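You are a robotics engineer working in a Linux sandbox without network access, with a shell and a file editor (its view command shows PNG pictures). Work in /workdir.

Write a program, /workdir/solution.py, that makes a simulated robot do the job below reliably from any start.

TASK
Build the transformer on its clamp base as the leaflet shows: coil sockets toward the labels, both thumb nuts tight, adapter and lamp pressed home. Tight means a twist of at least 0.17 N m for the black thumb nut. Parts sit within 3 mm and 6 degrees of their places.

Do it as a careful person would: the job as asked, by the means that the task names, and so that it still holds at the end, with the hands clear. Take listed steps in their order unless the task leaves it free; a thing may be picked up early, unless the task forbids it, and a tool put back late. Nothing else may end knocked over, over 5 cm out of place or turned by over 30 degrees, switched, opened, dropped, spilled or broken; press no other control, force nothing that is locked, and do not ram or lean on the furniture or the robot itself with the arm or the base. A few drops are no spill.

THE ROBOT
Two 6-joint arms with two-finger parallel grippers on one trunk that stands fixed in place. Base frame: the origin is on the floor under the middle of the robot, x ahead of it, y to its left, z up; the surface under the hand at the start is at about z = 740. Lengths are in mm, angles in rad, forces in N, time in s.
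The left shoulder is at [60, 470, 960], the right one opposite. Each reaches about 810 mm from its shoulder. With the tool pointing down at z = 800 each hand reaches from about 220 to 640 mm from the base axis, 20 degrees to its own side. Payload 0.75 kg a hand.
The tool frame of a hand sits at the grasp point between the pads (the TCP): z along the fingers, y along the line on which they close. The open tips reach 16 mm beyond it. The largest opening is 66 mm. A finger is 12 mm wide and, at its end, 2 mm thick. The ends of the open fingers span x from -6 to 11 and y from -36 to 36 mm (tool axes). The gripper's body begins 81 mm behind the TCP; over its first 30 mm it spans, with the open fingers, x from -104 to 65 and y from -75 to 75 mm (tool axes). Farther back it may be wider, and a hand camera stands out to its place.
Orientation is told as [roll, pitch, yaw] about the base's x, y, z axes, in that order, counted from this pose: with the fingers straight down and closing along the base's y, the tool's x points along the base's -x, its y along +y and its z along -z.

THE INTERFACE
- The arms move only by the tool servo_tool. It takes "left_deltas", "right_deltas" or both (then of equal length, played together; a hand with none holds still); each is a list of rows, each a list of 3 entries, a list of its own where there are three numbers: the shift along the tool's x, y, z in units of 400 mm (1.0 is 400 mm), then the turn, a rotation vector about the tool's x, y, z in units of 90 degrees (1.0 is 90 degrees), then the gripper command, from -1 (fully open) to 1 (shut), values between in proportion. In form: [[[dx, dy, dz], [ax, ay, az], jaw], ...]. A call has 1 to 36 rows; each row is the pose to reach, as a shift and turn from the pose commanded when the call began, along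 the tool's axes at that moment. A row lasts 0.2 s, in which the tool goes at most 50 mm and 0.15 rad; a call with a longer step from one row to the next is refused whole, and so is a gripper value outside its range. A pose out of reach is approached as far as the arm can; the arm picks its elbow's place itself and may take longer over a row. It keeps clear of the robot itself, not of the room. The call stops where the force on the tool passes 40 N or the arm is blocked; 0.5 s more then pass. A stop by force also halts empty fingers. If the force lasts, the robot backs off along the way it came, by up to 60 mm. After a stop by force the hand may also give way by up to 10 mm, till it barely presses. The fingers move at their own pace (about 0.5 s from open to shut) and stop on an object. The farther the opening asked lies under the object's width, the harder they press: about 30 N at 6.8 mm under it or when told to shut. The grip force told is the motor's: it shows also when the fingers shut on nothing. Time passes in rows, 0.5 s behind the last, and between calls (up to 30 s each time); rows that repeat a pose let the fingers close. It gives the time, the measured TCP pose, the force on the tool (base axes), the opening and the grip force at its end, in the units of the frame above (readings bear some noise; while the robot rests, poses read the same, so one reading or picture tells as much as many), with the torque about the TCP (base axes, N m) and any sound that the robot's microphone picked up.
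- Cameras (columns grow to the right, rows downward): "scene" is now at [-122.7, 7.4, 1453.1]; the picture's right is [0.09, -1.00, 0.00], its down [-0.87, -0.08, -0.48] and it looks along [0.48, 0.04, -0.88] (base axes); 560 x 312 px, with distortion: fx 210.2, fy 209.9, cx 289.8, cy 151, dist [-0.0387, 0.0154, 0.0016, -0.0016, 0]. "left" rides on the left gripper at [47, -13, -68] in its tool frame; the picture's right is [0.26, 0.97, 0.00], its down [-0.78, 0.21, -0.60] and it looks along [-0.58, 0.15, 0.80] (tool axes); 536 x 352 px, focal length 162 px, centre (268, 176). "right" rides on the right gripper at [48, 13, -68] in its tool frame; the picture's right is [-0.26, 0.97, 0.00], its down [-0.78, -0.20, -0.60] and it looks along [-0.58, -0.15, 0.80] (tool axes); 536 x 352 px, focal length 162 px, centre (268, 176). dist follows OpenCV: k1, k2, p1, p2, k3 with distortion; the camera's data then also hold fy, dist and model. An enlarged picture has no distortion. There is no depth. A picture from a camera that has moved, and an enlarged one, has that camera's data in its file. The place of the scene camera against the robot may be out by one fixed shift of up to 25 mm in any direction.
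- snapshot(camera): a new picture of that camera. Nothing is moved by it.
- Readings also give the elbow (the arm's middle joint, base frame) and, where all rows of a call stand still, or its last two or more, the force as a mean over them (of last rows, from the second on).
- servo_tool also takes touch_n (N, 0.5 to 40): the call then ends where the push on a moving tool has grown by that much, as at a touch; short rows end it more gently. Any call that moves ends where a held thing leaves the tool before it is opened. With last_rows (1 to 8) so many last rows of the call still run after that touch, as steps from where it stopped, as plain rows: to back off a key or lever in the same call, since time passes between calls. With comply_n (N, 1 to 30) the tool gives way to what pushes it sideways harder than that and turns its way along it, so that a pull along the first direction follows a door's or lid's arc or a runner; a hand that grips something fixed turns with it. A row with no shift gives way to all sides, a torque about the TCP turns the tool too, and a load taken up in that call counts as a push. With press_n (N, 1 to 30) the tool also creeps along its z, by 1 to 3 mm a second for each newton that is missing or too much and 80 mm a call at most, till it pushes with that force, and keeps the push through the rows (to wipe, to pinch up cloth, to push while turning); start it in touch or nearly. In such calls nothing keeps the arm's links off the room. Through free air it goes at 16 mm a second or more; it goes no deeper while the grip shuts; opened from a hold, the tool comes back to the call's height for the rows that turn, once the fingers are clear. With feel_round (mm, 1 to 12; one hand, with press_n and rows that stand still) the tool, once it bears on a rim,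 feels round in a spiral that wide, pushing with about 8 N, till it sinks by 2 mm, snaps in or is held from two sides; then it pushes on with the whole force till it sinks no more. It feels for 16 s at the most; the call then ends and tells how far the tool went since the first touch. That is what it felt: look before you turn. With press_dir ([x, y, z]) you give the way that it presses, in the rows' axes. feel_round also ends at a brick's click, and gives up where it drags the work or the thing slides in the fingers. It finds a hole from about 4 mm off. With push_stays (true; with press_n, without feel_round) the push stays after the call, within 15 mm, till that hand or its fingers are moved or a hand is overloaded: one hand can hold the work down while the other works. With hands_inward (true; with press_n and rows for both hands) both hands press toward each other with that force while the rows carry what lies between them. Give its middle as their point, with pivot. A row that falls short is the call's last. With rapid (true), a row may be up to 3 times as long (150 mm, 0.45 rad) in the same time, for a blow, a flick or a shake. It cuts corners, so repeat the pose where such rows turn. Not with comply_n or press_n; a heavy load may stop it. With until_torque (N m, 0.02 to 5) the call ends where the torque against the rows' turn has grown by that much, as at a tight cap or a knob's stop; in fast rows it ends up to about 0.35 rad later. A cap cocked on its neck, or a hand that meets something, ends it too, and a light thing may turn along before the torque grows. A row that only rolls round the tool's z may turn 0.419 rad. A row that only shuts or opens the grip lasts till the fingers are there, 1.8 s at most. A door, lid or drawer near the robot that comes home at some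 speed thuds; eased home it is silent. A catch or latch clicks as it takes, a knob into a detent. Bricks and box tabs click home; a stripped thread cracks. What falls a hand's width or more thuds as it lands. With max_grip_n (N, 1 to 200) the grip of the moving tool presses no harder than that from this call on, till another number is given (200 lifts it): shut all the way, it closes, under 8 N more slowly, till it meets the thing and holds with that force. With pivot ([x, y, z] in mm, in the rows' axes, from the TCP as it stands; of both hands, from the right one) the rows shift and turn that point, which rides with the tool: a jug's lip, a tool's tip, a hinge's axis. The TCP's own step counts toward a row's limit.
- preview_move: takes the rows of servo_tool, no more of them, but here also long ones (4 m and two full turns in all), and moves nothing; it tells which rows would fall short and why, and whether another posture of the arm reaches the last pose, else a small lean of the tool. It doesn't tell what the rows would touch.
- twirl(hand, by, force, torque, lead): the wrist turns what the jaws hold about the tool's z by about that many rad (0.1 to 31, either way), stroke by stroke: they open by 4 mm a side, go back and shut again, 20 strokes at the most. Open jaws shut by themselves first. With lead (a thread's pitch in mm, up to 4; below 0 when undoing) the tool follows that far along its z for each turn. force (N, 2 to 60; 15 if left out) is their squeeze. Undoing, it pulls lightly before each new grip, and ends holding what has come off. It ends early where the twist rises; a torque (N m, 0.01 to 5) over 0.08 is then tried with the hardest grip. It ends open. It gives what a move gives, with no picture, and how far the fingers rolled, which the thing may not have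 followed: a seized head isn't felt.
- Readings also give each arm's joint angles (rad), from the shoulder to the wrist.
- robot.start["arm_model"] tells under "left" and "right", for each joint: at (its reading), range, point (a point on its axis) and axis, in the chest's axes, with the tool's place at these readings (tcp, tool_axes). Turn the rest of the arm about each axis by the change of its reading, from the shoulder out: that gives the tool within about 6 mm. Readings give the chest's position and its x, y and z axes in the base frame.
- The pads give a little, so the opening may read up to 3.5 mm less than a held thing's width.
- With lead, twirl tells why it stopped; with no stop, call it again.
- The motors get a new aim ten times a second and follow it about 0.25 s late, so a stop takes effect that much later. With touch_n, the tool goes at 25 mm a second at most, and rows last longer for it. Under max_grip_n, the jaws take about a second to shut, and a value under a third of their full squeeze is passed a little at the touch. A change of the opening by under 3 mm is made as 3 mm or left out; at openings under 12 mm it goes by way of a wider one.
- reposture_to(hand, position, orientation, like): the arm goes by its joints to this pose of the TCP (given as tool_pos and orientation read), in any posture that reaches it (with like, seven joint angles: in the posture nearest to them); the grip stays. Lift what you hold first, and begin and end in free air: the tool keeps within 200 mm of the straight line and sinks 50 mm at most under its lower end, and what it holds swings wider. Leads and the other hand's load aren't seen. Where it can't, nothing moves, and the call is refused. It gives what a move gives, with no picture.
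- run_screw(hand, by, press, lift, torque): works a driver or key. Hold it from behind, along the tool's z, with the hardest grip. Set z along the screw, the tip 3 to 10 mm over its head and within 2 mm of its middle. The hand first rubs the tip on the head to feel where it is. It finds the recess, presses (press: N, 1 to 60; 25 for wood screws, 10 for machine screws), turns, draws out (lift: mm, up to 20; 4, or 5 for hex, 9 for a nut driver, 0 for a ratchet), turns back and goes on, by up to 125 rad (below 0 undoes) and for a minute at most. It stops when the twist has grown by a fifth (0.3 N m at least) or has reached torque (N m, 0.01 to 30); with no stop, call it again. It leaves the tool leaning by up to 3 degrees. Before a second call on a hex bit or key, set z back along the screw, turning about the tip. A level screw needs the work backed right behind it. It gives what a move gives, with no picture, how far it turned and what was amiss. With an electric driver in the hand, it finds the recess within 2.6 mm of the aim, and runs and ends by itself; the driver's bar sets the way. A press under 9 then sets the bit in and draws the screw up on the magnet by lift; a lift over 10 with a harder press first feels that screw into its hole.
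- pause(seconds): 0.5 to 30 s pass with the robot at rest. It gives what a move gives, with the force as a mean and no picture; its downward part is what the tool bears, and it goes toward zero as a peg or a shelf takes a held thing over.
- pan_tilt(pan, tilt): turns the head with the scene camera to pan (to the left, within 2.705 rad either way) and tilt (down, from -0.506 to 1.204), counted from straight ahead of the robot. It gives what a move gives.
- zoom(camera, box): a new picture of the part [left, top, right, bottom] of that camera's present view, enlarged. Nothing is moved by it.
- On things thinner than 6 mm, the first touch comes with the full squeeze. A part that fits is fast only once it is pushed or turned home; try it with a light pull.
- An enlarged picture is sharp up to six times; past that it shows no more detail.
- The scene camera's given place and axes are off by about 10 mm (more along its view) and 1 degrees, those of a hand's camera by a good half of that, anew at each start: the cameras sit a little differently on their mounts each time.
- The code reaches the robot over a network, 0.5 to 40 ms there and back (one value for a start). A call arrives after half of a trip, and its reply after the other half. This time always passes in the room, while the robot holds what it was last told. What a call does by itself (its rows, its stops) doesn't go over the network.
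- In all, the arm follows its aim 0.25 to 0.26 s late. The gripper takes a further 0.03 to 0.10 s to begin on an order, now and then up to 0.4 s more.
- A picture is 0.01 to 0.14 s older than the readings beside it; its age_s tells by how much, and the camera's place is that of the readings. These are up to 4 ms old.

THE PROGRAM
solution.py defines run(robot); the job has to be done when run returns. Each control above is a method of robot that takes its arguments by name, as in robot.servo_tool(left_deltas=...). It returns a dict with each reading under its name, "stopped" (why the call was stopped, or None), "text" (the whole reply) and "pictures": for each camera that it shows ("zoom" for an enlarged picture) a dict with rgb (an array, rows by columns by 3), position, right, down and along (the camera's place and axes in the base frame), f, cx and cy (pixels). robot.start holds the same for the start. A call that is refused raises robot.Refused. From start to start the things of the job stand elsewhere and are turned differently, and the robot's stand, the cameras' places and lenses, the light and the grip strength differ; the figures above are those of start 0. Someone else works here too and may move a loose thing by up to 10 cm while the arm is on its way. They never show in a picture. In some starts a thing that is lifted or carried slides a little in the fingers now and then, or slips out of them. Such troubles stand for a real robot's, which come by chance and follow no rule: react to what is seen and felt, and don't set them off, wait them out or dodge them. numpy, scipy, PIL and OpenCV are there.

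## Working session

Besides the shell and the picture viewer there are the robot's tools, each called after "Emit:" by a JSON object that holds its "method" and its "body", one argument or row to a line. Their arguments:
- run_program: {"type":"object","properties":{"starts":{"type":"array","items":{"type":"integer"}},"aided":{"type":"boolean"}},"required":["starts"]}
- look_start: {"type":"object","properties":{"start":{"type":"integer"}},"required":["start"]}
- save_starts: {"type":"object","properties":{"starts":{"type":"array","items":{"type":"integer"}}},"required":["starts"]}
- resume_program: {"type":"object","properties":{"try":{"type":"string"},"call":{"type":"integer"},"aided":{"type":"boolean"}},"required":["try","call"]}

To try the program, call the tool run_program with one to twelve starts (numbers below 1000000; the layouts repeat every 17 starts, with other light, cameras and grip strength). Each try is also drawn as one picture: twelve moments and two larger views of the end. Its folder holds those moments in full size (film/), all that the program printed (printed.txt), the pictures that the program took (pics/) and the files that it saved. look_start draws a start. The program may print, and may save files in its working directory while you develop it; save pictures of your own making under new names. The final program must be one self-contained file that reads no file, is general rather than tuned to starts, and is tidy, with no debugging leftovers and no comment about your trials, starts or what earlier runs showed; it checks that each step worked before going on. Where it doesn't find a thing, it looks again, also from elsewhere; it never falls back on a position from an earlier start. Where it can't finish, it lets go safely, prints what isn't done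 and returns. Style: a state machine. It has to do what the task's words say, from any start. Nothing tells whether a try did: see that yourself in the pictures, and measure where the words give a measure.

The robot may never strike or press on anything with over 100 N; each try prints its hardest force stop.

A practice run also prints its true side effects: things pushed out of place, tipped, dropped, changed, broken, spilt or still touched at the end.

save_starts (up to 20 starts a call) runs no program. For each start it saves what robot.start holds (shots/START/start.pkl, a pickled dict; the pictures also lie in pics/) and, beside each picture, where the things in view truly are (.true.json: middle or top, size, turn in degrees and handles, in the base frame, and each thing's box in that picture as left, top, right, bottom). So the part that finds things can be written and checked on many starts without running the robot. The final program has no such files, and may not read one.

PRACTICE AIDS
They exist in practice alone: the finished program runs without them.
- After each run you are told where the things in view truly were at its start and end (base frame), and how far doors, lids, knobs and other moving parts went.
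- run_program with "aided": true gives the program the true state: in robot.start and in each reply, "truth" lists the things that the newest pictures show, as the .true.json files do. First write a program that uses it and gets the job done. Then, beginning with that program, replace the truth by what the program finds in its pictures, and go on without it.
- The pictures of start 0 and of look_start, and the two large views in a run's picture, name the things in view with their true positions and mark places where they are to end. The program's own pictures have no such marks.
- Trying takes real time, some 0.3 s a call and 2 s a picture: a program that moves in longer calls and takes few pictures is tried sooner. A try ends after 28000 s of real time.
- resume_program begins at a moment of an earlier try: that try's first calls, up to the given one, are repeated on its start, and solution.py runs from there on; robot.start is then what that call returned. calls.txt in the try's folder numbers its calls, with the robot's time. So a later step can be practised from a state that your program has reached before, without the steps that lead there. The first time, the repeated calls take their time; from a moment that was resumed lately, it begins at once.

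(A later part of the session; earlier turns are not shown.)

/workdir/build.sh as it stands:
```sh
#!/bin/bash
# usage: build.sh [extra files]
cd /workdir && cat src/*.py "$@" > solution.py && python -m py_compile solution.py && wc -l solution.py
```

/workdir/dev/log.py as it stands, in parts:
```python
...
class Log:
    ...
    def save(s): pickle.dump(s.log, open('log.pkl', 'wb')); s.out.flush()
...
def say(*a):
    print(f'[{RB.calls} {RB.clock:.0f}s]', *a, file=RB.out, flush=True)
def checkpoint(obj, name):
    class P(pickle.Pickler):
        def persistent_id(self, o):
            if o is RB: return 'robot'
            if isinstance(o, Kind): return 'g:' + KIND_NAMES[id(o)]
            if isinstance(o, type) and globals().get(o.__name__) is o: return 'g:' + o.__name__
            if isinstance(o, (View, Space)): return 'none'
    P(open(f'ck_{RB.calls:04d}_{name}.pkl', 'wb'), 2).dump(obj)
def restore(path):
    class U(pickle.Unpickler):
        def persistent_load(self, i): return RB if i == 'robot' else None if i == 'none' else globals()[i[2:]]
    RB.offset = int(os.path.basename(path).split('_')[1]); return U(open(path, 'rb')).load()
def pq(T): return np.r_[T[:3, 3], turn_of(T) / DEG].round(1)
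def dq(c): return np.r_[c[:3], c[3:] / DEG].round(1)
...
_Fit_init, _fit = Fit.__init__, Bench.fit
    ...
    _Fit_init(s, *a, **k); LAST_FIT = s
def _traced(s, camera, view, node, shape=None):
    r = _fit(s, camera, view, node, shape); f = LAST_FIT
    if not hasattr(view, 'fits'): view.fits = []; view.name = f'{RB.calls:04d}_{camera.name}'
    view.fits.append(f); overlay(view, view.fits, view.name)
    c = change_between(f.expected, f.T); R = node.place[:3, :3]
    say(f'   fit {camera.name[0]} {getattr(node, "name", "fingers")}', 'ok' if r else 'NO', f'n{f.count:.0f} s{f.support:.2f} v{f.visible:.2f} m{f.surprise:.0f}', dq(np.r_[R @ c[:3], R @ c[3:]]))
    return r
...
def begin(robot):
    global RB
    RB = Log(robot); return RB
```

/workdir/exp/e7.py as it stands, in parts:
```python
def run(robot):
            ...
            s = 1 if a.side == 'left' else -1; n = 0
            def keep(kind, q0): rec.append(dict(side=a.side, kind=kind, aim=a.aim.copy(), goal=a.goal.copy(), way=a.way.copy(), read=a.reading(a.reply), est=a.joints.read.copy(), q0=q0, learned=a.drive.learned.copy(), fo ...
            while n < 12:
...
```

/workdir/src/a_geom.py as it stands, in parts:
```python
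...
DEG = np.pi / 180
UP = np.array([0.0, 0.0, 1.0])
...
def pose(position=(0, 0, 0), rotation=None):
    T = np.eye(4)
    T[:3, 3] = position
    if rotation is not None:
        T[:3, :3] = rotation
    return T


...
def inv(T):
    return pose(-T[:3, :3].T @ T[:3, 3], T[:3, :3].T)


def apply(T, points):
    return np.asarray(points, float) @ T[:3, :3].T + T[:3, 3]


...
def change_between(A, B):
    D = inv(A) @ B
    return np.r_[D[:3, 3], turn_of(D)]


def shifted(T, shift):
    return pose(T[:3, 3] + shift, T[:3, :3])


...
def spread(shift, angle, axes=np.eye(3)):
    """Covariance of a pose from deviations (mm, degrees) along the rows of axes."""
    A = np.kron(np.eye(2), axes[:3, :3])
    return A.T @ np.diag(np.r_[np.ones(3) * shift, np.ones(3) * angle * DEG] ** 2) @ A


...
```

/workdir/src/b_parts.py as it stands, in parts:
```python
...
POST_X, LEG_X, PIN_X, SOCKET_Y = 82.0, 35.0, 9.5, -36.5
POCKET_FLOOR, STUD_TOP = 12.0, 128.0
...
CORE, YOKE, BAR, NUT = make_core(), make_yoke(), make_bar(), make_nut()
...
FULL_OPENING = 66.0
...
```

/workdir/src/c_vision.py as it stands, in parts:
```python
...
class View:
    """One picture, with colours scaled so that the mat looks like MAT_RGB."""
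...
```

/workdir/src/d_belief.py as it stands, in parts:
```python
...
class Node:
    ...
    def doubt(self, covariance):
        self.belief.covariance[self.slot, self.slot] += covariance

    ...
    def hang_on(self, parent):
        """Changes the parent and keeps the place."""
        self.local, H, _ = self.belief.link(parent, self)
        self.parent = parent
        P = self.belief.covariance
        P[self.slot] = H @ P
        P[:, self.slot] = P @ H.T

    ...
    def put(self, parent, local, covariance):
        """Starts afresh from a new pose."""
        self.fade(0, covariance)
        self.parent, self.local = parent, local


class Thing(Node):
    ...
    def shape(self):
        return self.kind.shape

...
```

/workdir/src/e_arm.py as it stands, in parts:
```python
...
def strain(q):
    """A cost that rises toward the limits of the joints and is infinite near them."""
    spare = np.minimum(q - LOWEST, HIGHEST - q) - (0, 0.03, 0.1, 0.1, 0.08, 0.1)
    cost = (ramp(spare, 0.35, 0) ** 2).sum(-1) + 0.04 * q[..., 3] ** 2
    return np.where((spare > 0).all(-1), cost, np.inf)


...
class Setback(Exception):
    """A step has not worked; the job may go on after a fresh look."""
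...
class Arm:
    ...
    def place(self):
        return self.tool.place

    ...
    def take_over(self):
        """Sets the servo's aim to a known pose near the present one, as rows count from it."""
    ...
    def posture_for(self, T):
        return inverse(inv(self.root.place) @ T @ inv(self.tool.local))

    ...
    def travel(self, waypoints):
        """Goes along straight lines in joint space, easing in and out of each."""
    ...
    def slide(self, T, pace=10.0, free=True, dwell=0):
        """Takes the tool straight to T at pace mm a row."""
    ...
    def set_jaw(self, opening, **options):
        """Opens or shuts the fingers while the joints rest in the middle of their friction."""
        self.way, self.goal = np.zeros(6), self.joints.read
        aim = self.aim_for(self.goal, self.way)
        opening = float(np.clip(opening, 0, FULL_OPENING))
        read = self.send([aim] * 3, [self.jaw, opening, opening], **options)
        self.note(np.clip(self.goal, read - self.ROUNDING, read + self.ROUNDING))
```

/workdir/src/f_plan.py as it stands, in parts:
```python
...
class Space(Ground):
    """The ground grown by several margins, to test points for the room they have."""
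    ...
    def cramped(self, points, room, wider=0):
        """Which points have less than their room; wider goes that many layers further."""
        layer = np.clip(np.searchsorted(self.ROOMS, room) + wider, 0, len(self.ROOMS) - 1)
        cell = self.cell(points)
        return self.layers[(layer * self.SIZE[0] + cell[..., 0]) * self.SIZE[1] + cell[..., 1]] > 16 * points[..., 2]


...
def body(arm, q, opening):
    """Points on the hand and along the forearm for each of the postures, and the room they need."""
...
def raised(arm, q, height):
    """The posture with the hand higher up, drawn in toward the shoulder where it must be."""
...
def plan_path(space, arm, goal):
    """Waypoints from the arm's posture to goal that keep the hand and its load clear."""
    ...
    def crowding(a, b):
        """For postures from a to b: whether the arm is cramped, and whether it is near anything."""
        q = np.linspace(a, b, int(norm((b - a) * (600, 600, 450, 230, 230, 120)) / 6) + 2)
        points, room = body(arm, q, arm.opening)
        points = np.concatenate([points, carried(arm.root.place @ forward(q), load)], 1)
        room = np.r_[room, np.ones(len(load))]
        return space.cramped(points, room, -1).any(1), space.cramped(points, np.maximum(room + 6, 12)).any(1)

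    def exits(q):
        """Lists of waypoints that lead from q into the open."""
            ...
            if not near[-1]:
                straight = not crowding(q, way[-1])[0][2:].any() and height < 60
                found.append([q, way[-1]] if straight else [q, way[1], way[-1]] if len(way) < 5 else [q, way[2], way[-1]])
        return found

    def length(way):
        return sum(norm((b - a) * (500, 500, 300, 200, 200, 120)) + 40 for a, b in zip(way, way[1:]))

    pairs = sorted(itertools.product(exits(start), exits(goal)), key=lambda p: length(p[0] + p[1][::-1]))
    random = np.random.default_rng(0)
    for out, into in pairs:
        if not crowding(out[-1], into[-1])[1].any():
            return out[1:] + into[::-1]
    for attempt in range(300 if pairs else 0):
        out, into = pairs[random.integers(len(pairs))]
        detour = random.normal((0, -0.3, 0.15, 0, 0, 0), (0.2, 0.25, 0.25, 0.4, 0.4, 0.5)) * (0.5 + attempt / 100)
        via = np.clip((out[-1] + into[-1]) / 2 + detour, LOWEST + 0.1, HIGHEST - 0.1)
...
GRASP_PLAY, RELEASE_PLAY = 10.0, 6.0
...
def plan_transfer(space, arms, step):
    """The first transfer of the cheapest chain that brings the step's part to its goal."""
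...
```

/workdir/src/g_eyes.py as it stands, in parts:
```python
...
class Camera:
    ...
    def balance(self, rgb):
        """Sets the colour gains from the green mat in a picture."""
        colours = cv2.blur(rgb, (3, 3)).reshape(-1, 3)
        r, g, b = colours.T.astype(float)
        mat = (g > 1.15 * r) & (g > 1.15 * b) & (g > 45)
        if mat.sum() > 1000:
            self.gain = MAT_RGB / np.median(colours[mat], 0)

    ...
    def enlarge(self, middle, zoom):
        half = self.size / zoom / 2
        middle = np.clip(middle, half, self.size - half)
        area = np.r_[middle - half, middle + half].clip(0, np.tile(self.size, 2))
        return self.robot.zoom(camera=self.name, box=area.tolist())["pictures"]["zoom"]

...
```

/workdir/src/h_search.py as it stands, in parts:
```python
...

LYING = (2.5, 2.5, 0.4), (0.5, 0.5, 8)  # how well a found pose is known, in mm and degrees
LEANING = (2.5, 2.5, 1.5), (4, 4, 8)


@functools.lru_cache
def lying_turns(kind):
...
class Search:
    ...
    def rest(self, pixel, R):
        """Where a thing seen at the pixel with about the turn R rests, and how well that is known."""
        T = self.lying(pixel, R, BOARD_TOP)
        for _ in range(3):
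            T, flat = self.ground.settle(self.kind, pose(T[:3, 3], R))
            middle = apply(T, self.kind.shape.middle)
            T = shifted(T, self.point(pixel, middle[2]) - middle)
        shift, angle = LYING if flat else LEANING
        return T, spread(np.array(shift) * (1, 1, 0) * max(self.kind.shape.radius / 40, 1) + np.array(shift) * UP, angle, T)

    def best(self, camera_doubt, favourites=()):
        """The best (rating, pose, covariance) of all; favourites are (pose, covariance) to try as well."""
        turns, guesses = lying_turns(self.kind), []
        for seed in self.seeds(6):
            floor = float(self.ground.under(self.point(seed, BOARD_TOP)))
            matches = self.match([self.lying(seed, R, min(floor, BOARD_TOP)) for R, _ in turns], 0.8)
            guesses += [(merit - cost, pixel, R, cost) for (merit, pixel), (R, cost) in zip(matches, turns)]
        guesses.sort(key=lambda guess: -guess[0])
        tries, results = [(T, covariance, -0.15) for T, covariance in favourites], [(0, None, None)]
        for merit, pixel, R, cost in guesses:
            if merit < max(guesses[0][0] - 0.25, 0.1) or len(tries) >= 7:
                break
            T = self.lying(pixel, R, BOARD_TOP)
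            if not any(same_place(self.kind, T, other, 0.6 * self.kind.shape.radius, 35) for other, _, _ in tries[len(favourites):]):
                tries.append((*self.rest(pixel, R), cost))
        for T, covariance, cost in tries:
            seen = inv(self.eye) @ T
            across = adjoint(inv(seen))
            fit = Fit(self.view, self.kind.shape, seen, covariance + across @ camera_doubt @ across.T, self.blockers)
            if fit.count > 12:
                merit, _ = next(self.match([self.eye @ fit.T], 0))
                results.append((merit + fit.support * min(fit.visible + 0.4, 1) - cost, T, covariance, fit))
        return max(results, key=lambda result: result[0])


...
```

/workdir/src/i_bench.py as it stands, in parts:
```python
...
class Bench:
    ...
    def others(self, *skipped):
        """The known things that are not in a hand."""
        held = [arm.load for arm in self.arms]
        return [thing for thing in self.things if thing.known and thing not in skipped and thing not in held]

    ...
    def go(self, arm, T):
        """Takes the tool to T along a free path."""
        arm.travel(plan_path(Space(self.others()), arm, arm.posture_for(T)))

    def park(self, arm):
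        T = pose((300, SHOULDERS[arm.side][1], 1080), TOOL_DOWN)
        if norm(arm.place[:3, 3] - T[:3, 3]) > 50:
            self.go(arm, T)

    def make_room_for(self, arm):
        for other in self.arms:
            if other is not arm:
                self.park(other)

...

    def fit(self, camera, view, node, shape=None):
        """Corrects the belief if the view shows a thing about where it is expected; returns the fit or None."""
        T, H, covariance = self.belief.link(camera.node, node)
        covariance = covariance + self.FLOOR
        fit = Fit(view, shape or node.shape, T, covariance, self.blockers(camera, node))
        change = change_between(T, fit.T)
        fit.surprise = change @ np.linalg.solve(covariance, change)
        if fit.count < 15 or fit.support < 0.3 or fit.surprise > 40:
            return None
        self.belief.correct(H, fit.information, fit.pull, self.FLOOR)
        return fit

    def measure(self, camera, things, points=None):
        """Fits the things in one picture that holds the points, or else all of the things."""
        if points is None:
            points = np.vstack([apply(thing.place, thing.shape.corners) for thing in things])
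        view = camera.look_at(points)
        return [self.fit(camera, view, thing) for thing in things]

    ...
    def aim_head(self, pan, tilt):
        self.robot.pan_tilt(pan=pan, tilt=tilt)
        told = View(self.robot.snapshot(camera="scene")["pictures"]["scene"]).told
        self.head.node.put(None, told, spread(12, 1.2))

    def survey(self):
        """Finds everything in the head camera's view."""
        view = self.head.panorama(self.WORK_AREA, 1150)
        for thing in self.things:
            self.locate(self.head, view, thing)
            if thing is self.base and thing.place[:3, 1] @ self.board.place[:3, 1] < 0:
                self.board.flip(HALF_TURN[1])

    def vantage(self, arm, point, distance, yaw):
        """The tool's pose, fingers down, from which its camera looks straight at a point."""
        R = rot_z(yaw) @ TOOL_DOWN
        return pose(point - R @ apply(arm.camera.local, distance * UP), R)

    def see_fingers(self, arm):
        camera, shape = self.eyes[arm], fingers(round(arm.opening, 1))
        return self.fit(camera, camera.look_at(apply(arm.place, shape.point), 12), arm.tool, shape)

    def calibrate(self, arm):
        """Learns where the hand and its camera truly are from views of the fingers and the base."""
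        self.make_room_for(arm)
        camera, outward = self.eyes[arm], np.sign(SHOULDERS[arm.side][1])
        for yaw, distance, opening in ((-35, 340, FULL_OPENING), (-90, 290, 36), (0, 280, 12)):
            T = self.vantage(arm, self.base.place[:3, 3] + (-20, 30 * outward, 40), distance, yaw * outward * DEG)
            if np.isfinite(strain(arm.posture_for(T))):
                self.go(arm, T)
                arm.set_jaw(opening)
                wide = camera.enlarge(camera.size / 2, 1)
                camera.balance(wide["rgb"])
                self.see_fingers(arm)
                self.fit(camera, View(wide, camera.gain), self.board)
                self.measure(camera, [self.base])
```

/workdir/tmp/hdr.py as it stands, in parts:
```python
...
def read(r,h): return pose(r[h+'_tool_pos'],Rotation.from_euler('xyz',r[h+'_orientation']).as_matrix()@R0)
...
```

View /workdir/tmp/a.png

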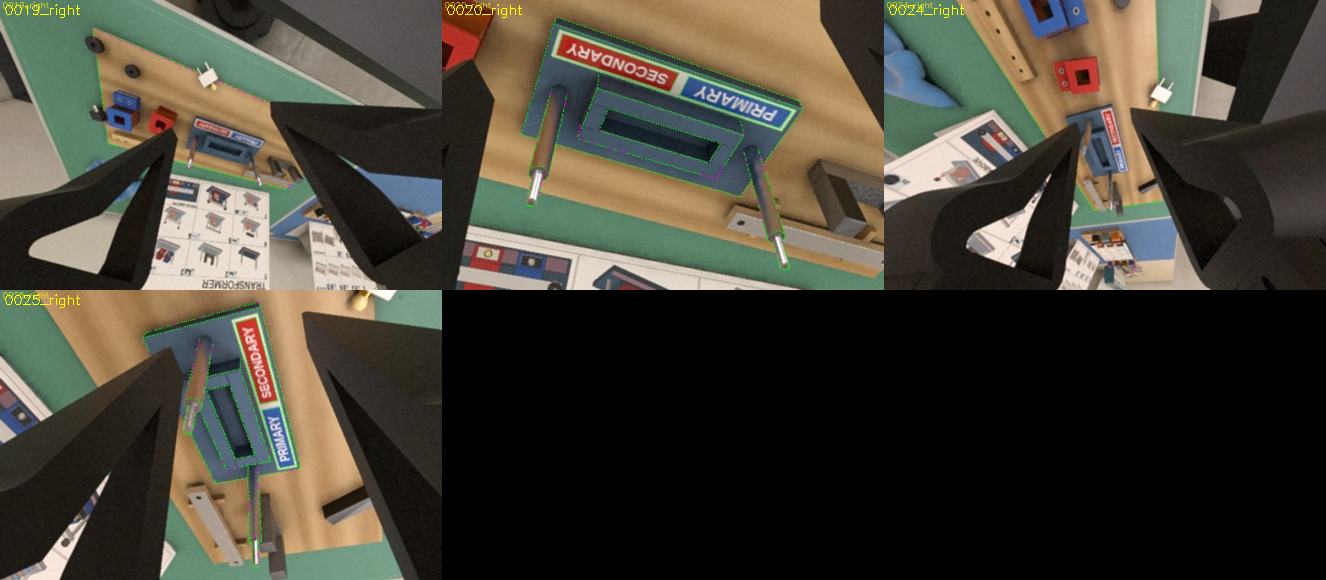

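```bash
cd /workdir && python - <<'E'
s=open('src/h_search.py').read()
old=s[s.index("        shift, angle = LYING if flat else LEANING"):s.index("    def best(self")]
new='''        size = max(self.kind.shape.radius / 40, 1)
        height, tilt = (0.3 / size, 0.4 / size ** 2) if flat else (1.5, 4)
        return T, spread((2.5 * size, 2.5 * size, height), (tilt, tilt, 8), T)

'''
s=s.replace(old,new)
s=s.replace('''LYING = (2.5, 2.5, 0.4), (0.5, 0.5, 8)  # how well a found pose is known, in mm and degrees
LEANING = (2.5, 2.5, 1.5), (4, 4, 8)


''','')
open('src/h_search.py','w').write(s)
s=open('src/i_bench.py').read()
s=s.replace('''    def fit(self, camera, view, node, shape=None):''','''    def fit(self, camera, view, node, shape=None, floor=FLOOR):''')
s=s.replace("covariance + self.FLOOR","covariance + floor").replace("fit.pull, self.FLOOR)","fit.pull, floor)")
s=s.replace("12), arm.tool, shape)","12), arm.tool, shape, spread(0.4, 0.4))")
old=s[s.index("        for yaw, distance, opening in"):]
new='''        for yaw, distance in ((-35, 340), (-90, 290), (0, 280)):
            T = self.vantage(arm, self.base.place[:3, 3] + (-20, 30 * outward, 40), distance, yaw * outward * DEG)
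            if np.isfinite(strain(arm.posture_for(T))):
                self.go(arm, T)
                wide = camera.enlarge(camera.size / 2, 1)
                camera.balance(wide["rgb"])
                self.see_fingers(arm)
                self.fit(camera, View(wide, camera.gain), self.board)
                self.measure(camera, [self.base])
'''
s=s.replace(old,new)
open('src/i_bench.py','w').write(s)
s=open('dev/log.py').read()
s=s.replace("def _traced(s, camera, view, node, shape=None):\n    r = _fit(s, camera, view, node, shape)","def _traced(s, camera, view, node, *a, **k):\n    r = _fit(s, camera, view, node, *a, **k)")
open('dev/log.py','w').write(s)
s=open('src/f_plan.py').read()
s=s.replace('''    pairs = sorted(itertools.product(exits(start)''','''    if length([start, goal]) < 130 and not crowding(start, goal)[0].any():
        return [goal]
    pairs = sorted(itertools.product(exits(start)''')
open('src/f_plan.py','w').write(s)
E
cat > src/j_job.py <<'E'


# ---------------------------------------------------------------------------
# The job
# ---------------------------------------------------------------------------

class Step:
    """A part, the thing that takes it, its seat on that thing, and how deep it goes in."""

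    def __init__(self, part, holder, seat, depth, play):
        self.part, self.holder, self.seat, self.depth, self.play = part, holder, pose(seat), depth, play
        self.done = False

    @property
    def goal(self):
        return self.holder.place @ self.seat

    def grudges(self, grasps, arms):
        return 0

    def awkwardness(self, T):
        if self.part.kind is NUT:
            lean = np.arccos(np.clip(-T[:, 2, 2], -1, 1)) / DEG
            return np.where(lean < 16, lean / 5, np.inf)
        return np.zeros(len(T))


class Job:
    def __init__(self, robot):
        self.bench = bench = Bench(robot)
        _, _, base, red, blue, bar, core, yoke, lamp, adapter, *nuts = bench.things
        self.steps = [
            Step(core, base, (0, 0, POCKET_FLOOR + 35), 19, spread((0.5, 0.5, 1), (0.5, 0.2, 0.5))),
            Step(blue, core, (-LEG_X, 0, 7), 50, spread((0.5, 0.5, 1), (0.5, 0.5, 2))),
            Step(red, core, (LEG_X, 0, 7), 50, spread((0.5, 0.5, 1), (0.5, 0.5, 2))),
            Step(yoke, core, (0, 0, 45), 0, spread((1.5, 1.5, 0.3), (0.3, 0.3, 2))),
            Step(bar, base, (0, 0, 108), 25, spread((0.6, 0.6, 1.5), (0.5, 0.3, 0.4))),
            Step(nuts[0], base, (-POST_X, 0, 121), 14.5, spread((0.3, 0.3, 2), 1)),
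            Step(nuts[1], base, (POST_X, 0, 121), 14.5, spread((0.3, 0.3, 2), 1)),
            Step(adapter, blue, (0, SOCKET_Y, 11.5), 15, spread(0.5, 1)),
            Step(lamp, red, (0, SOCKET_Y, 11.5), 15, spread(0.5, 1))]
        self.step = self.transfer = None

    @property
    def arm(self):
        return self.transfer.arm

    @property
    def part(self):
        return self.step.part

    @property
    def camera(self):
        return self.bench.eyes[self.arm]

    def start(self):
        bench = self.bench
        for arm in bench.arms:
            arm.take_over()
            bench.park(arm)
        bench.aim_head(0.0, 0.85)
        bench.survey()
        for arm in bench.arms[::-1]:
            bench.calibrate(arm)
        return self.choose

    def choose(self):
        self.step = next((step for step in self.steps if not step.done), None)
        if not self.step:
            return None
        self.transfer = plan_transfer(Space(self.bench.others(self.part)), self.bench.arms, self.step)
        if not self.transfer:
            raise Setback(f"no way to take the {self.part.name} to its place")
        say(self.part.name, self.arm.side, 'grasp', pq(self.transfer.grasp), 'rest', self.transfer.rest is not None and pq(self.transfer.rest))  #dev
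        return self.approach

    def approach(self):
        bench, arm, part = self.bench, self.arm, self.part
        bench.make_room_for(arm)
        space, planned = Space(bench.others()), part.place
        at_part = arm.posture_for(planned @ self.transfer.grasp)
        for height in (55, 75, 100, 130, 165):
            hover = raised(arm, at_part, height)
            points, room = body(arm, hover[None], FULL_OPENING)
            if not space.cramped(points, room + 6).any():
                break
        arm.travel(plan_path(space, arm, hover))
        arm.set_jaw(FULL_OPENING)
        part.doubt(spread((2, 2, 0.3), (1, 1, 3), part.place))
        if not bench.measure(self.camera, [part])[0]:
            raise Setback(f"the {part.name} is not where it was")
        return self.grasp

    def grasp(self):
        bench, arm, part, transfer = self.bench, self.arm, self.part, self.transfer
        arm.set_jaw(transfer.width + GRASP_PLAY)
        bench.go(arm, shifted(part.place @ transfer.grasp, 35 * UP))
        bench.see_fingers(arm)
        for height in (16, 0):
            bench.measure(self.camera, [part])
            say('  off', dq(change_between(part.place @ transfer.grasp, arm.place)))  #dev
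            arm.slide(shifted(part.place @ transfer.grasp, height * UP), 7, free=height > 0, dwell=1)
        bench.measure(self.camera, [part])
        say('  off', dq(change_between(part.place @ transfer.grasp, arm.place)))  #dev
        arm.set_jaw(0)
        say('  width', arm.opening, transfer.width, arm.reply[arm.side + '_finger_force'])  #dev
        if not -4.5 < arm.opening - transfer.width < 2:
            raise Setback(f"the {part.name} is not between the fingers")
        part.hang_on(arm.tool)
        part.doubt(spread(1.5, 2))
        arm.load = part
        arm.slide(shifted(arm.place, 35 * UP), 8, dwell=1)
        bench.measure(self.camera, [part])
        say('  in hand', dq(change_between(transfer.grasp, inv(part.local))))  #dev
        return self.align if transfer.rest is None else self.set_down

    def set_down(self):
        bench, arm, part, rest = self.bench, self.arm, self.part, self.transfer.rest
        bench.go(arm, shifted(rest, 20 * UP) @ inv(part.local))
        part.doubt(spread(1.5, 2))
        view = View(self.camera.enlarge(self.camera.size / 2, 1), self.camera.gain)
        for thing in (part, bench.board, bench.base):
            bench.fit(self.camera, view, thing)
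        arm.slide(shifted(rest, 5 * UP) @ inv(part.local), 7, dwell=1)
        arm.slide(shifted(rest, -2 * UP) @ inv(part.local), 3, free=False, dwell=1)
        self.let_go()
        part.put(None, shifted(part.place, (rest[2, 3] - part.place[2, 3]) * UP), spread((2, 2, 0.3), (1, 1, 3), rest))
        arm.slide(shifted(arm.place, 40 * UP), 8)
        bench.measure(self.camera, [part])
        return self.choose

    def let_go(self):
        self.arm.set_jaw(self.transfer.width + RELEASE_PLAY)
        self.part.hang_on(None)
        self.arm.load = None

    def tool_at(self, height):
        """The tool's pose that holds the part so high over its seat."""
        return self.step.goal @ pose(height * UP, self.transfer.twin) @ inv(self.part.local)

    def watch(self):
        """Measures the held part against its seat; returns how it is off, along the seat's axes."""
        bench, step = self.bench, self.step
        self.part.doubt(spread(0.7, 1))
        things = list(dict.fromkeys([self.part, bench.base, step.holder]))
        bench.measure(self.camera, things, np.vstack([apply(t.place, t.shape.corners) for t in (self.part, step.holder)]))
        off = change_between(step.goal, self.part.place @ pose(rotation=self.transfer.twin.T))
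        say('  off seat', dq(off), 'F', self.arm.reply[self.arm.side + '_ft_force'])  #dev
        return off

    def align(self):
        bench, arm, step = self.bench, self.arm, self.step
        bench.go(arm, self.tool_at(step.depth + 16))
        self.part.doubt(spread(2, 3))
        for height in (9, 5, 2):
            self.watch()
            arm.slide(self.tool_at(step.depth + height), 4, dwell=1)
        self.watch()
        return self.insert

    def insert(self):
        bench, arm, step = self.bench, self.arm, self.step
        arm.slide(self.tool_at(max(step.depth - 5, -2)), 2, free=False, dwell=1)
        if self.watch()[2] > max(step.depth - 2, 1.5):
            raise Setback("on the rim")
        arm.slide(self.tool_at(-2), 4, free=False, dwell=1)
        self.watch()
        return self.release

    def release(self):
        bench, arm, step, part = self.bench, self.arm, self.step, self.part
        self.let_go()
        arm.slide(shifted(arm.place, 40 * UP), 8)
        bench.base.doubt(spread((1, 1, 0), (0, 0, 0.5)))
        part.put(step.holder, step.seat, step.play)
        bench.measure(self.camera, [bench.base, part])
        say('  seated', dq(change_between(step.seat, part.local)))  #dev
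        step.done = True
        return self.choose
E
cat > exp/e11.py <<'E'
RESUME = None
def run(robot):
    rb = begin(robot)
    try:
        if RESUME:
            job = restore(glob.glob('/workdir/runs/' + RESUME + '*')[0]); state = getattr(job, job.state)
        else:
            job = Job(rb); state = job.start
        while state:
            job.state = state.__name__; say('==', job.state)
            if job.state in ('choose', 'align', 'insert'): checkpoint(job, job.state)
            state = state()
    except Setback as e:
        say('SETBACK', e); print(e)
    finally:
        rb.save()
E
./build.sh dev/log.py exp/e11.py
```

```text
1851 solution.py
```

Emit:
{"method": "run_program", "body": {
  "starts": [0]
}}

```text
start 0: the program ran to its end; ended at 230 s after 165 calls; force stops 0; side effects: none; picture: runs/021_start0/film.png
truly, at the start (base frame, mm): horseshoe core middle [450.0, 265.0, 784.0], turned -90.0 degrees; iron yoke middle [334.0, 255.0, 759.0], turned 29.0 degrees; clamp bar middle [522.0, 265.0, 764.0], turned -90.0 degrees; blue coil middle [432.0, -180.0, 771.0], turned -90.0 degrees; red coil middle [437.0, -98.0, 771.0], turned 81.0 degrees; black thumb nut middle [324.0, -232.0, 756.0], turned 83.0 degrees; black thumb nut middle [345.0, -170.0, 756.0], turned 90.0 degrees; coax adapter middle [478.0, -247.0, 755.0], turned -67.0 degrees; white lamp module middle [302.0, -26.0, 757.0], turned 141.0 degrees; clamp base middle [445.0, 70.0, 813.0], turned -90.0 degrees; transformer kit board middle [435.0, 70.0, 754.0], turned -90.0 degrees; transformer leaflet middle [729.0, 134.0, 873.0], turned -87.0 degrees
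truly, at the end (base frame, mm): horseshoe core middle [445.0, 70.0, 798.0], turned 90.0 degrees; iron yoke middle [395.0, 328.0, 759.0], turned 27.0 degrees; clamp bar middle [522.0, 265.0, 764.0], turned -90.0 degrees; blue coil middle [433.0, 105.0, 805.0], turned -90.0 degrees; red coil middle [432.0, 34.0, 805.0], turned -90.0 degrees; black thumb nut middle [324.0, -232.0, 756.0], turned 83.0 degrees; black thumb nut middle [345.0, -170.0, 756.0], turned 90.0 degrees; coax adapter middle [478.0, -247.0, 755.0], turned -67.0 degrees; white lamp module middle [302.0, -26.0, 757.0], turned 141.0 degrees; clamp base middle [445.0, 70.0, 813.0], turned -90.0 degrees; transformer kit board middle [435.0, 70.0, 754.0], turned -90.0 degrees; orange resistor module middle [528.0, 598.0, 767.0], turned -90.0 degrees; transformer leaflet middle [729.0, 134.0, 873.0], turned -87.0 degrees; brown resistor module middle [529.0, 643.0, 767.0], turned -90.0 degrees
the yoke is not between the fingers
```

```bash
cd /workdir && awk 'NR>30' runs/021_start0/trace.txt | cut -c1-130 | sed 's/  */ /g'
```

```text
[36 53s] == approach
[39 58s] fit l core ok n123 s0.44 v0.93 m17 [ 2.9 1.2 -2. 3.3 -1.9 1.1]
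[39 58s] == grasp
[42 60s] fit l fingers ok n154 s0.67 v1.00 m9 [-0.1 -0.1 -1.3 -0.3 0. -0.2]
[43 60s] fit l core ok n120 s0.36 v0.92 m5 [ 0.7 1.5 -0.5 0.5 -0. 0.1]
[43 60s] off [ 3.6 0.8 -35.7 0.5 0.1 0.4]
[45 62s] fit l core NO n92 s0.28 v0.83 m7 [ 0.7 0.6 -0.7 -0.3 -0.2 0.4]
[45 62s] off [ 1.4 0.7 -15.8 -0.1 0. -0.1]
[47 63s] fit l core ok n107 s0.33 v0.80 m17 [ 0.7 1.7 1.4 0.4 -0.8 -0.2]
[47 63s] off [ 0.4 -1.3 0.9 0.4 0.5 -0.3]
[48 65s] width 20.1 20 29.8
[50 66s] fit l core ok n237 s0.71 v0.79 m12 [-3.3 -2.7 2. -2.6 2.6 0.8]
[50 66s] in hand [-1.7 -0.1 3.9 -2.2 -2.2 0.1]
[50 66s] == align
[53 77s] fit l core ok n155 s0.55 v0.81 m1 [ 0.9 0.2 0.1 -0.3 -2. -0.2]
[53 77s] fit l base ok n299 s0.70 v0.47 m7 [-0.1 -1.4 2.9 -0.4 0. -0. ]
[53 77s] off seat [-0.6 1.5 32.2 1.8 0.2 -0.2] F [0.9, -0.7, -0.6]
[55 79s] fit l core ok n184 s0.69 v0.80 m4 [-0.7 -0.2 -0. -0.1 1.7 0.5]
[55 79s] fit l base ok n325 s0.68 v0.55 m1 [0.2 0.2 0.3 0. 0.1 0. ]
[55 79s] off seat [ 0.3 -0.9 27.3 -1.5 0. 0.4] F [-13.0, 12.1, -5.2]
[57 80s] fit l core ok n183 s0.69 v0.81 m0 [-0. -0.1 -0.1 -0.1 0. 0.1]
[57 80s] fit l base ok n302 s0.69 v0.51 m1 [ 0.3 -0.3 0.2 -0. -0.1 0. ]
[57 80s] off seat [-0.2 0.2 23.2 -0.2 0. -0. ] F [15.1, -13.9, -9.2]
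[59 81s] fit l core ok n182 s0.69 v0.80 m0 [-0.1 0.1 0.1 0.1 0.2 -0.1]
[59 81s] fit l base ok n283 s0.73 v0.45 m2 [-0.6 0.5 -0.1 0.1 0.1 -0. ]
[59 81s] off seat [ 0.5 1.1 20.9 0. 0.1 -0.2] F [2.4, -1.5, -0.3]
[59 81s] == insert
[61 82s] fit l core ok n146 s0.70 v0.67 m0 [-0. -0.2 0.1 -0.3 0. 0. ]
[61 82s] fit l base ok n286 s0.73 v0.48 m0 [ 0.1 -0.2 0.1 0. 0. 0. ]
[61 82s] off seat [ 0.5 -0. 13.9 0. -0.2 -0.1] F [2.1, -0.9, -1.0]
[63 84s] fit l core ok n123 s0.69 v0.61 m1 [-0.1 -0.3 0.2 -0.9 0.2 0.1]
[63 84s] fit l base ok n239 s0.74 v0.40 m1 [ 0. 0.3 0.5 0. 0. -0. ]
[63 84s] off seat [ 0.7 0. -0.6 -0. -1. -0.1] F [1.9, -1.2, 6.7]
[63 84s] == release
[66 87s] fit l base ok n386 s0.67 v0.63 m0 [-0. 0.3 -0.3 0. 0. -0.1]
[66 87s] fit l core ok n139 s0.72 v0.71 m1 [ 0.3 -0.4 -0.2 0. 0.1 -0.1]
[66 87s] seated [ 0.3 0.2 -0.2 -0.1 0. -0.1]
[66 87s] == choose
[66 87s] blue coil right grasp [ 9.3 0. 20.7 -0. -135. -0. ] rest False
[66 87s] == approach
[71 102s] fit r blue coil ok n253 s0.70 v1.00 m1 [ 1.3 1.8 0.8 -0.1 -0.2 0.3]
[71 102s] == grasp
[74 104s] fit r fingers ok n138 s0.68 v1.00 m4 [-0.1 0.1 0.2 0.3 -0.7 0.5]
[75 104s] fit r blue coil ok n243 s0.71 v0.97 m1 [0.3 0.5 0.3 0. 0. 0.2]
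[75 104s] off [ 24.5 0.2 -24.7 -0.1 0.1 0.1]
[77 106s] fit r blue coil ok n214 s0.71 v0.87 m3 [-0.5 -0.5 -0.7 -0.2 0.2 -0. ]
[77 106s] off [ 12.1 1. -11.7 -0.4 0.2 -0.1]
[79 107s] fit r blue coil ok n190 s0.71 v0.77 m2 [ 0.1 0.6 0.5 -0.1 -0.1 -0.1]
[79 107s] off [-0.1 -1.1 0.7 0.3 0.3 -0.1]
[80 109s] width 45.4 46 30.3
[82 110s] fit r blue coil ok n174 s0.73 v0.69 m0 [-0.7 -0. 0.1 -0.1 -0.2 0.1]
[82 110s] in hand [-0.2 -0.4 0.8 0.3 0.3 0. ]
[82 110s] == align
[84 116s] fit r blue coil ok n174 s0.74 v0.69 m0 [-0. -0. -0.1 -0. 0. 0. ]
[84 116s] fit r base ok n241 s0.69 v0.40 m2 [ 0.3 -1.6 0.8 -0.2 0.2 0.1]
[84 116s] fit r core ok n69 s0.71 v0.55 m0 [ 0. 0.1 -0.2 -0.1 0.1 -0. ]
[84 116s] off seat [-2.2 -1.2 65.6 0.1 0.2 0.2] F [4.5, 4.0, 3.2]
[86 118s] fit r blue coil ok n169 s0.74 v0.69 m0 [-0. 0.1 -0.1 0. 0.1 0. ]
[86 118s] fit r base ok n209 s0.61 v0.39 m3 [-0.7 0.4 0.5 -0.1 0.1 0.1]
[86 118s] fit r core ok n81 s0.78 v0.55 m1 [-0.1 0.1 0. -0.1 0. -0.1]
[86 118s] off seat [ 1.1 0.6 57.3 0.1 0.3 0.1] F [4.7, 4.0, 2.4]
[88 119s] fit r blue coil ok n175 s0.75 v0.68 m0 [-0. -0. 0. -0.1 0. -0. ]
[88 119s] fit r base ok n210 s0.62 v0.39 m1 [-0.2 0.1 0. -0. 0. 0.2]
[88 119s] fit r core ok n79 s0.76 v0.56 m1 [-0.1 0.2 -0.2 -0.1 0. -0.1]
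[88 119s] off seat [ 0.8 0.3 55.1 -0. -0. -0.2] F [-16.8, -18.2, -0.5]
[90 120s] fit r blue coil ok n170 s0.74 v0.68 m0 [-0. -0. 0. -0. 0. -0.]
[90 120s] fit r base ok n226 s0.63 v0.41 m0 [ 0.1 -0.1 0.1 -0.1 0. 0.1]
[90 120s] fit r core ok n83 s0.76 v0.56 m0 [-0. 0.1 0.1 -0. -0. -0. ]
[90 120s] off seat [-0.3 0.1 52.2 -0.1 -0.1 -0.2] F [-14.1, -16.5, 0.0]
[90 120s] == insert
[92 122s] fit r blue coil ok n162 s0.80 v0.61 m0 [ 0. -0. -0. -0. -0.1 -0. ]
[92 122s] fit r base ok n220 s0.62 v0.40 m1 [ 0.1 -0.4 -0.2 -0.1 0.1 -0. ]
[92 122s] fit r core ok n68 s0.68 v0.51 m0 [-0. -0.1 0.1 0. -0. 0. ]
[92 122s] off seat [-0.3 0.2 45.3 0.3 0. -0.1] F [4.4, 2.3, 2.9]
[94 125s] fit r blue coil ok n155 s0.78 v0.61 m0 [-0. -0. -0. 0. -0. -0.]
[94 125s] fit r base ok n248 s0.70 v0.40 m1 [-0.1 0.3 -0. -0.1 0.2 0.1]
[94 125s] fit r core ok n91 s0.69 v0.56 m5 [ 0.2 -0.1 -0.5 -0. 0.3 0.2]
[94 125s] off seat [-0.7 1.1 10.1 0.5 0.7 -0.2] F [1.2, -1.4, 16.1]
[94 125s] == release
[97 128s] fit r base ok n349 s0.63 v0.68 m0 [-0.2 -0.4 -0. -0. -0.1 -0.1]
[97 128s] fit r blue coil ok n131 s0.68 v0.78 m3 [ 0.1 1. 0.6 -0.2 -0.3 0.1]
[97 128s] seated [-0.7 0.1 0.6 0.2 -0.1 0.1]
[97 128s] == choose
[97 128s] red coil right grasp [ -4.5 0. 25.4 179.6 -0. 11.8] rest [355. -7.5 771. 0. 0. 0. ]
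[97 128s] == approach
[100 134s] fit r red coil ok n284 s0.80 v0.98 m1 [ 0.5 -0.4 -1.2 -0.3 0.1 0. ]
[100 134s] == grasp
[103 137s] fit r fingers ok n144 s0.66 v1.00 m3 [-0.1 0.1 0. 0.3 -0.4 0.6]
[104 137s] fit r red coil ok n255 s0.78 v0.87 m1 [ 0.7 0.3 0.2 0. 0. -0.2]
[104 137s] off [ 3.6 -1.4 -34.3 0. -0.2 -0.4]
[106 138s] fit r red coil ok n279 s0.78 v0.87 m0 [-0.3 0.2 -0.2 0. 0.1 -0.1]
[106 138s] off [ 2.3 0.7 -16.1 -0.1 -0.2 -0.2]
[108 140s] fit r red coil ok n272 s0.76 v0.86 m1 [ 0. -0.1 -0.5 -0.1 0. 0.1]
[108 140s] off [ 0.6 -0.1 -0.9 -0. 0.3 0.3]
[109 141s] width 45.4 46 29.5
[111 143s] fit r red coil ok n270 s0.80 v0.82 m0 [ 0.5 0.1 0.3 -0.1 0. 0. ]
[111 143s] in hand [ 0.5 -0.5 -0.7 -0. 0.5 0.3]
[111 143s] == set_down
[114 156s] fit r red coil ok n241 s0.80 v0.81 m0 [-0.1 -0.1 -0.2 0. -0.1 -0.1]
[114 156s] fit r board NO n0 s0.00 v0.00 m0 [0. 0. 0. 0. 0. 0.]
[114 156s] fit r base ok n391 s0.80 v0.78 m1 [-0.3 -0.4 0.6 0.1 -0.1 -0.1]
[119 161s] fit r red coil ok n254 s0.79 v0.87 m1 [ 0. 0.4 -0.6 0.1 0.5 0.2]
[119 161s] == choose
[119 161s] red coil left grasp [ -5.7 0. 24.7 178.5 -0. 23.5] rest False
[119 161s] == approach
[125 178s] fit l red coil ok n246 s0.75 v1.00 m1 [ 0.1 0.7 -0.6 0.2 -0.5 0. ]
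[125 178s] == grasp
[128 181s] fit l fingers ok n151 s0.67 v1.00 m1 [ 0.2 0.2 0. 0.2 -0.2 0.2]
[129 181s] fit l red coil ok n241 s0.74 v1.00 m0 [0.3 0.3 0.2 0. 0. 0.1]
[129 181s] off [ 8.7 0.4 -33.4 0. 0.2 0.1]
[131 182s] fit l red coil ok n218 s0.74 v0.92 m1 [-0.4 -0.3 -0.2 -0. 0.1 -0.1]
[131 182s] off [ 5.2 -0.4 -15.8 0.2 0.1 -0. ]
[133 184s] fit l red coil ok n191 s0.76 v0.85 m1 [ 0.4 0.4 -0.2 0. 0. -0.1]
[133 184s] off [-0.4 -0.6 0.4 0.1 0.1 0.1]
[134 185s] width 45.4 46 29.9
[136 187s] fit l red coil ok n175 s0.77 v0.79 m1 [ 0.1 0.9 1. -0.2 0.2 0.1]
[136 187s] in hand [-1. 0.4 1.6 0.2 0.3 0.2]
[136 187s] == align
[139 200s] fit l red coil ok n173 s0.74 v0.79 m0 [ 0.1 -0.1 0.3 -0.1 -0.3 -0.1]
[139 200s] fit l base ok n75 s0.68 v0.13 m3 [-0.3 -0.7 1.4 -0.2 0.1 -0.1]
[139 200s] fit l core ok n37 s0.72 v0.25 m1 [-0.1 -0.2 0.2 0.1 0. 0.2]
[139 200s] off seat [-1. 0.9 63.6 0.4 -0.1 0. ] F [-1.6, 1.5, 2.3]
[141 201s] fit l red coil ok n170 s0.73 v0.79 m0 [-0. 0. -0. 0. 0.1 0. ]
[141 201s] fit l base ok n73 s0.70 v0.12 m1 [ 0.3 -0.4 -0.1 -0.1 -0. 0. ]
[141 201s] fit l core ok n47 s0.78 v0.28 m0 [-0.1 -0. 0. 0. 0. 0.2]
[141 201s] off seat [ 0.7 1. 59.6 0.1 -0. -0.2] F [-12.9, 13.4, -2.6]
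[143 202s] fit l red coil ok n171 s0.73 v0.79 m0 [ 0. -0. -0. -0. 0. 0.]
[143 202s] fit l base ok n71 s0.71 v0.12 m1 [-0.3 0.4 0.3 0.1 0.1 -0. ]
[143 202s] fit l core ok n47 s0.73 v0.29 m1 [-0. 0.2 0.1 -0. 0. 0.1]
[143 202s] off seat [ 0.1 -0.2 52.8 0. -0.1 0. ] F [3.8, -3.0, 2.6]
[145 203s] fit l red coil ok n171 s0.73 v0.79 m0 [-0. -0. 0. -0. 0. -0.]
[145 203s] fit l base ok n68 s0.70 v0.11 m1 [ 0.6 -0.2 0.1 -0.1 -0.1 -0. ]
[145 203s] fit l core ok n44 s0.73 v0.28 m0 [0. 0. 0. 0. 0. 0.]
[145 203s] off seat [ 0.1 -0.4 52.3 -0.2 0.2 -0.1] F [-13.3, 13.7, -2.5]
[145 203s] == insert
[147 205s] fit l red coil ok n165 s0.79 v0.71 m0 [ 0. -0.1 0.1 -0.2 -0.1 -0. ]
[147 205s] fit l base ok n64 s0.71 v0.11 m1 [-0.4 0. 0.1 -0. 0. -0.1]
[147 205s] fit l core ok n31 s0.58 v0.24 m0 [-0. 0. 0.1 0. -0. -0. ]
[147 205s] off seat [ 0.2 -0.2 44.7 0.1 -0. -0.1] F [2.8, -2.5, 2.2]
[149 208s] fit l red coil ok n125 s0.76 v0.56 m0 [ 0.1 0. 0.2 0.1 0. -0. ]
[149 208s] fit l base ok n47 s0.66 v0.09 m1 [-0. -0. 0.5 -0. 0. -0.1]
[149 208s] fit l core ok n58 s0.70 v0.34 m5 [ 0.3 -0.1 0.1 0.4 0.2 0.2]
[149 208s] off seat [ 0.6 -0.5 1.2 0.5 -0.5 -0.1] F [2.6, -1.4, 7.8]
[149 208s] == release
[152 211s] fit l base ok n208 s0.65 v0.44 m2 [-0.2 -0.2 -0.8 -0.2 0.1 0.1]
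[152 211s] fit l red coil ok n141 s0.68 v0.80 m4 [-0.5 -0.5 1.4 0.2 -0.4 0. ]
[152 211s] seated [ 0.3 -0.3 1.3 0.4 0.1 0. ]
[152 211s] == choose
[152 211s] yoke left grasp [ -3.2 0. 9.9 180. -0. 0. ] rest False
[152 211s] == approach
[156 223s] fit l yoke ok n123 s0.64 v1.00 m6 [ 1.6 0.1 -1.4 -2.7 1. -0.5]
[156 223s] == grasp
[159 226s] fit l fingers ok n159 s0.69 v1.00 m5 [-0.1 0. -0.9 0.3 0.1 -0.1]
[160 226s] fit l yoke NO n0 s0.00 v1.00 m0 [ 0. -0.1 -0. -0. -0. 0. ]
[160 226s] off [ -1. 0.2 -35.1 0.1 0.1 0.2]
[162 228s] fit l yoke NO n1 s0.01 v1.00 m0 [ 0.2 -0.4 -0. -0. -0. 0. ]
[162 228s] off [ -0.4 -0.3 -15.9 0. 0.1 0.1]
[164 229s] fit l yoke NO n2 s0.01 v1.00 m0 [-0.1 0.2 0. 0. -0. -0. ]
[164 229s] off [-0.5 -0.7 -0.1 -0. -0. 0.1]
[165 230s] width 0.0 20 24.3
[165 230s] SETBACK the yoke is not between the fingers
```

View /workdir/runs/021_start0/film.png

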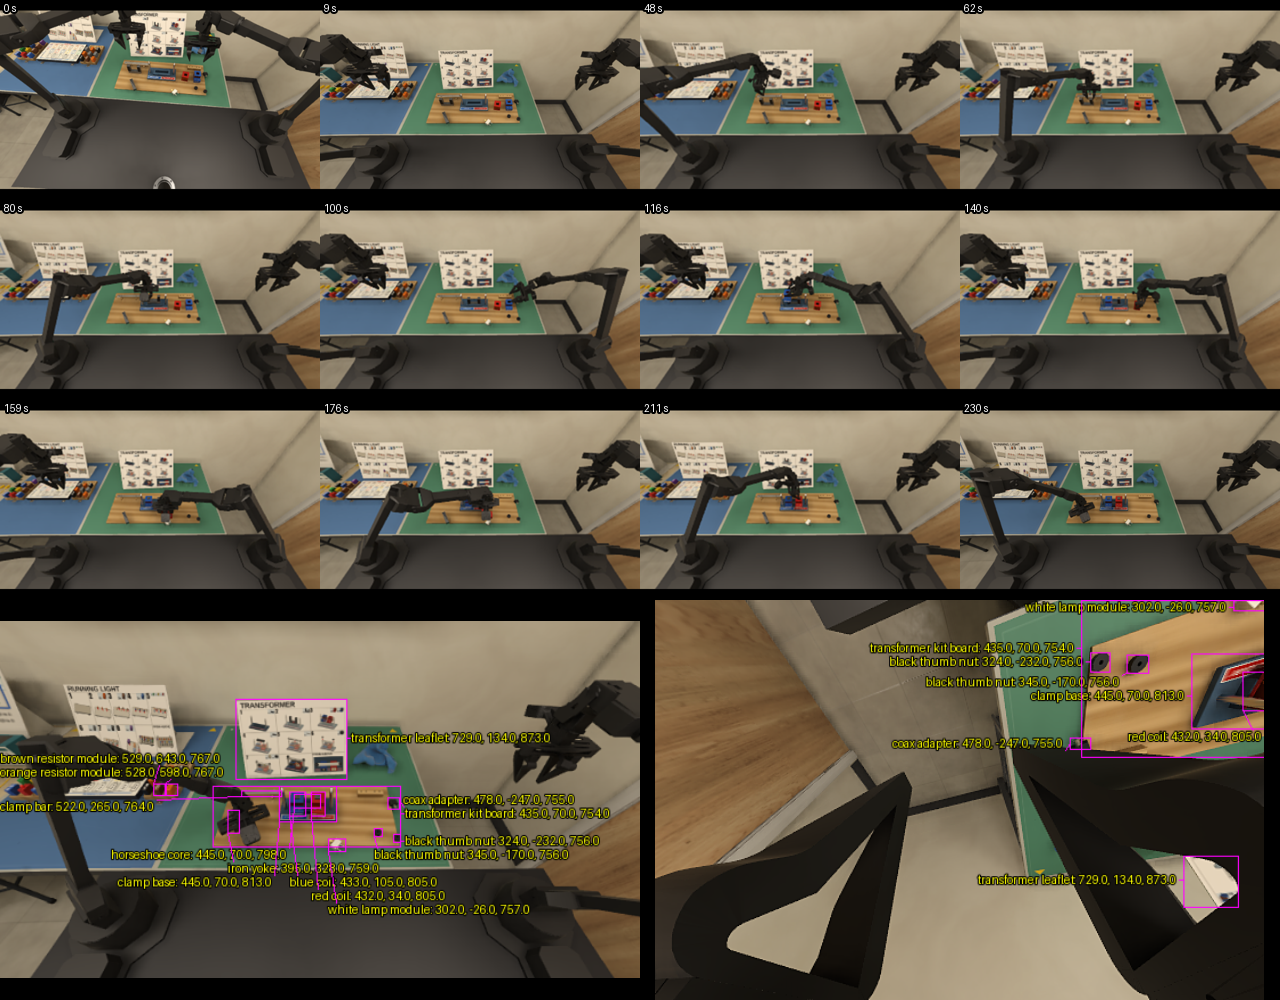

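```bash
cd /workdir && rm -f tmp/a.png; cd runs/021_start0/fits; python ../../../tools.py /workdir/tmp/a.png 3 0.55 0039_left.jpg 0047_left.jpg 0059_left.jpg 0094_right.jpg 0145_left.jpg 0156_left.jpg; ls ../film
```

```text
00_0s.png
01_9s.png
02_48s.png
03_62s.png
04_80s.png
05_100s.png
06_116s.png
07_140s.png
08_159s.png
09_176s.png
10_211s.png
11_230s.png
```

View /workdir/tmp/a.png

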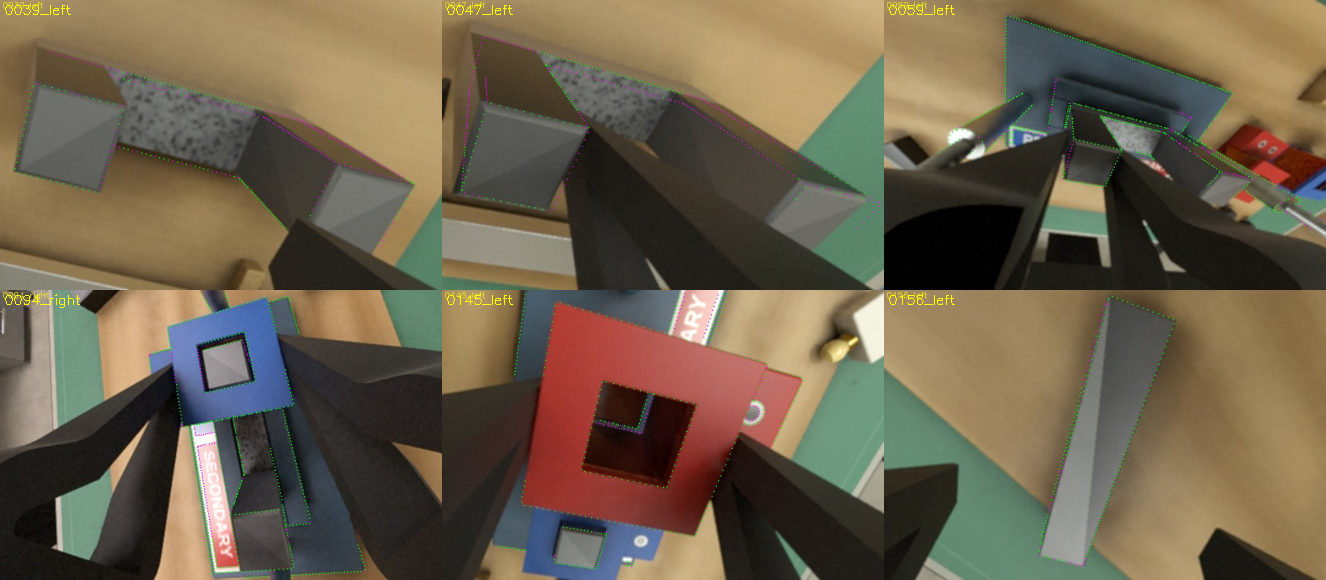

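```bash
cd /workdir && rm -f tmp/a.png; ls runs/021_start0/pics | head -30 | tr '\n' ' '; cd runs/021_start0/fits; python ../../../tools.py /workdir/tmp/a.png 2 0.85 0039_left.jpg 0043_left.jpg 0050_left.jpg 0066_left.jpg
```

```text
000_left.json 000_left.png 000_right.json 000_right.png 000_scene.json 000_scene.png 007_scene.json 007_scene.png 008_zoom.json 008_zoom.png 009_zoom.json 009_zoom.png 010_zoom.json 010_zoom.png 011_zoom.json 011_zoom.png 012_zoom.json 012_zoom.png 013_zoom.json 013_zoom.png 014_zoom.json 014_zoom.png 015_zoom.json 015_zoom.png 016_zoom.json 016_zoom.png 019_zoom.json 019_zoom.png 020_zoom.json 020_zoom.png 
```

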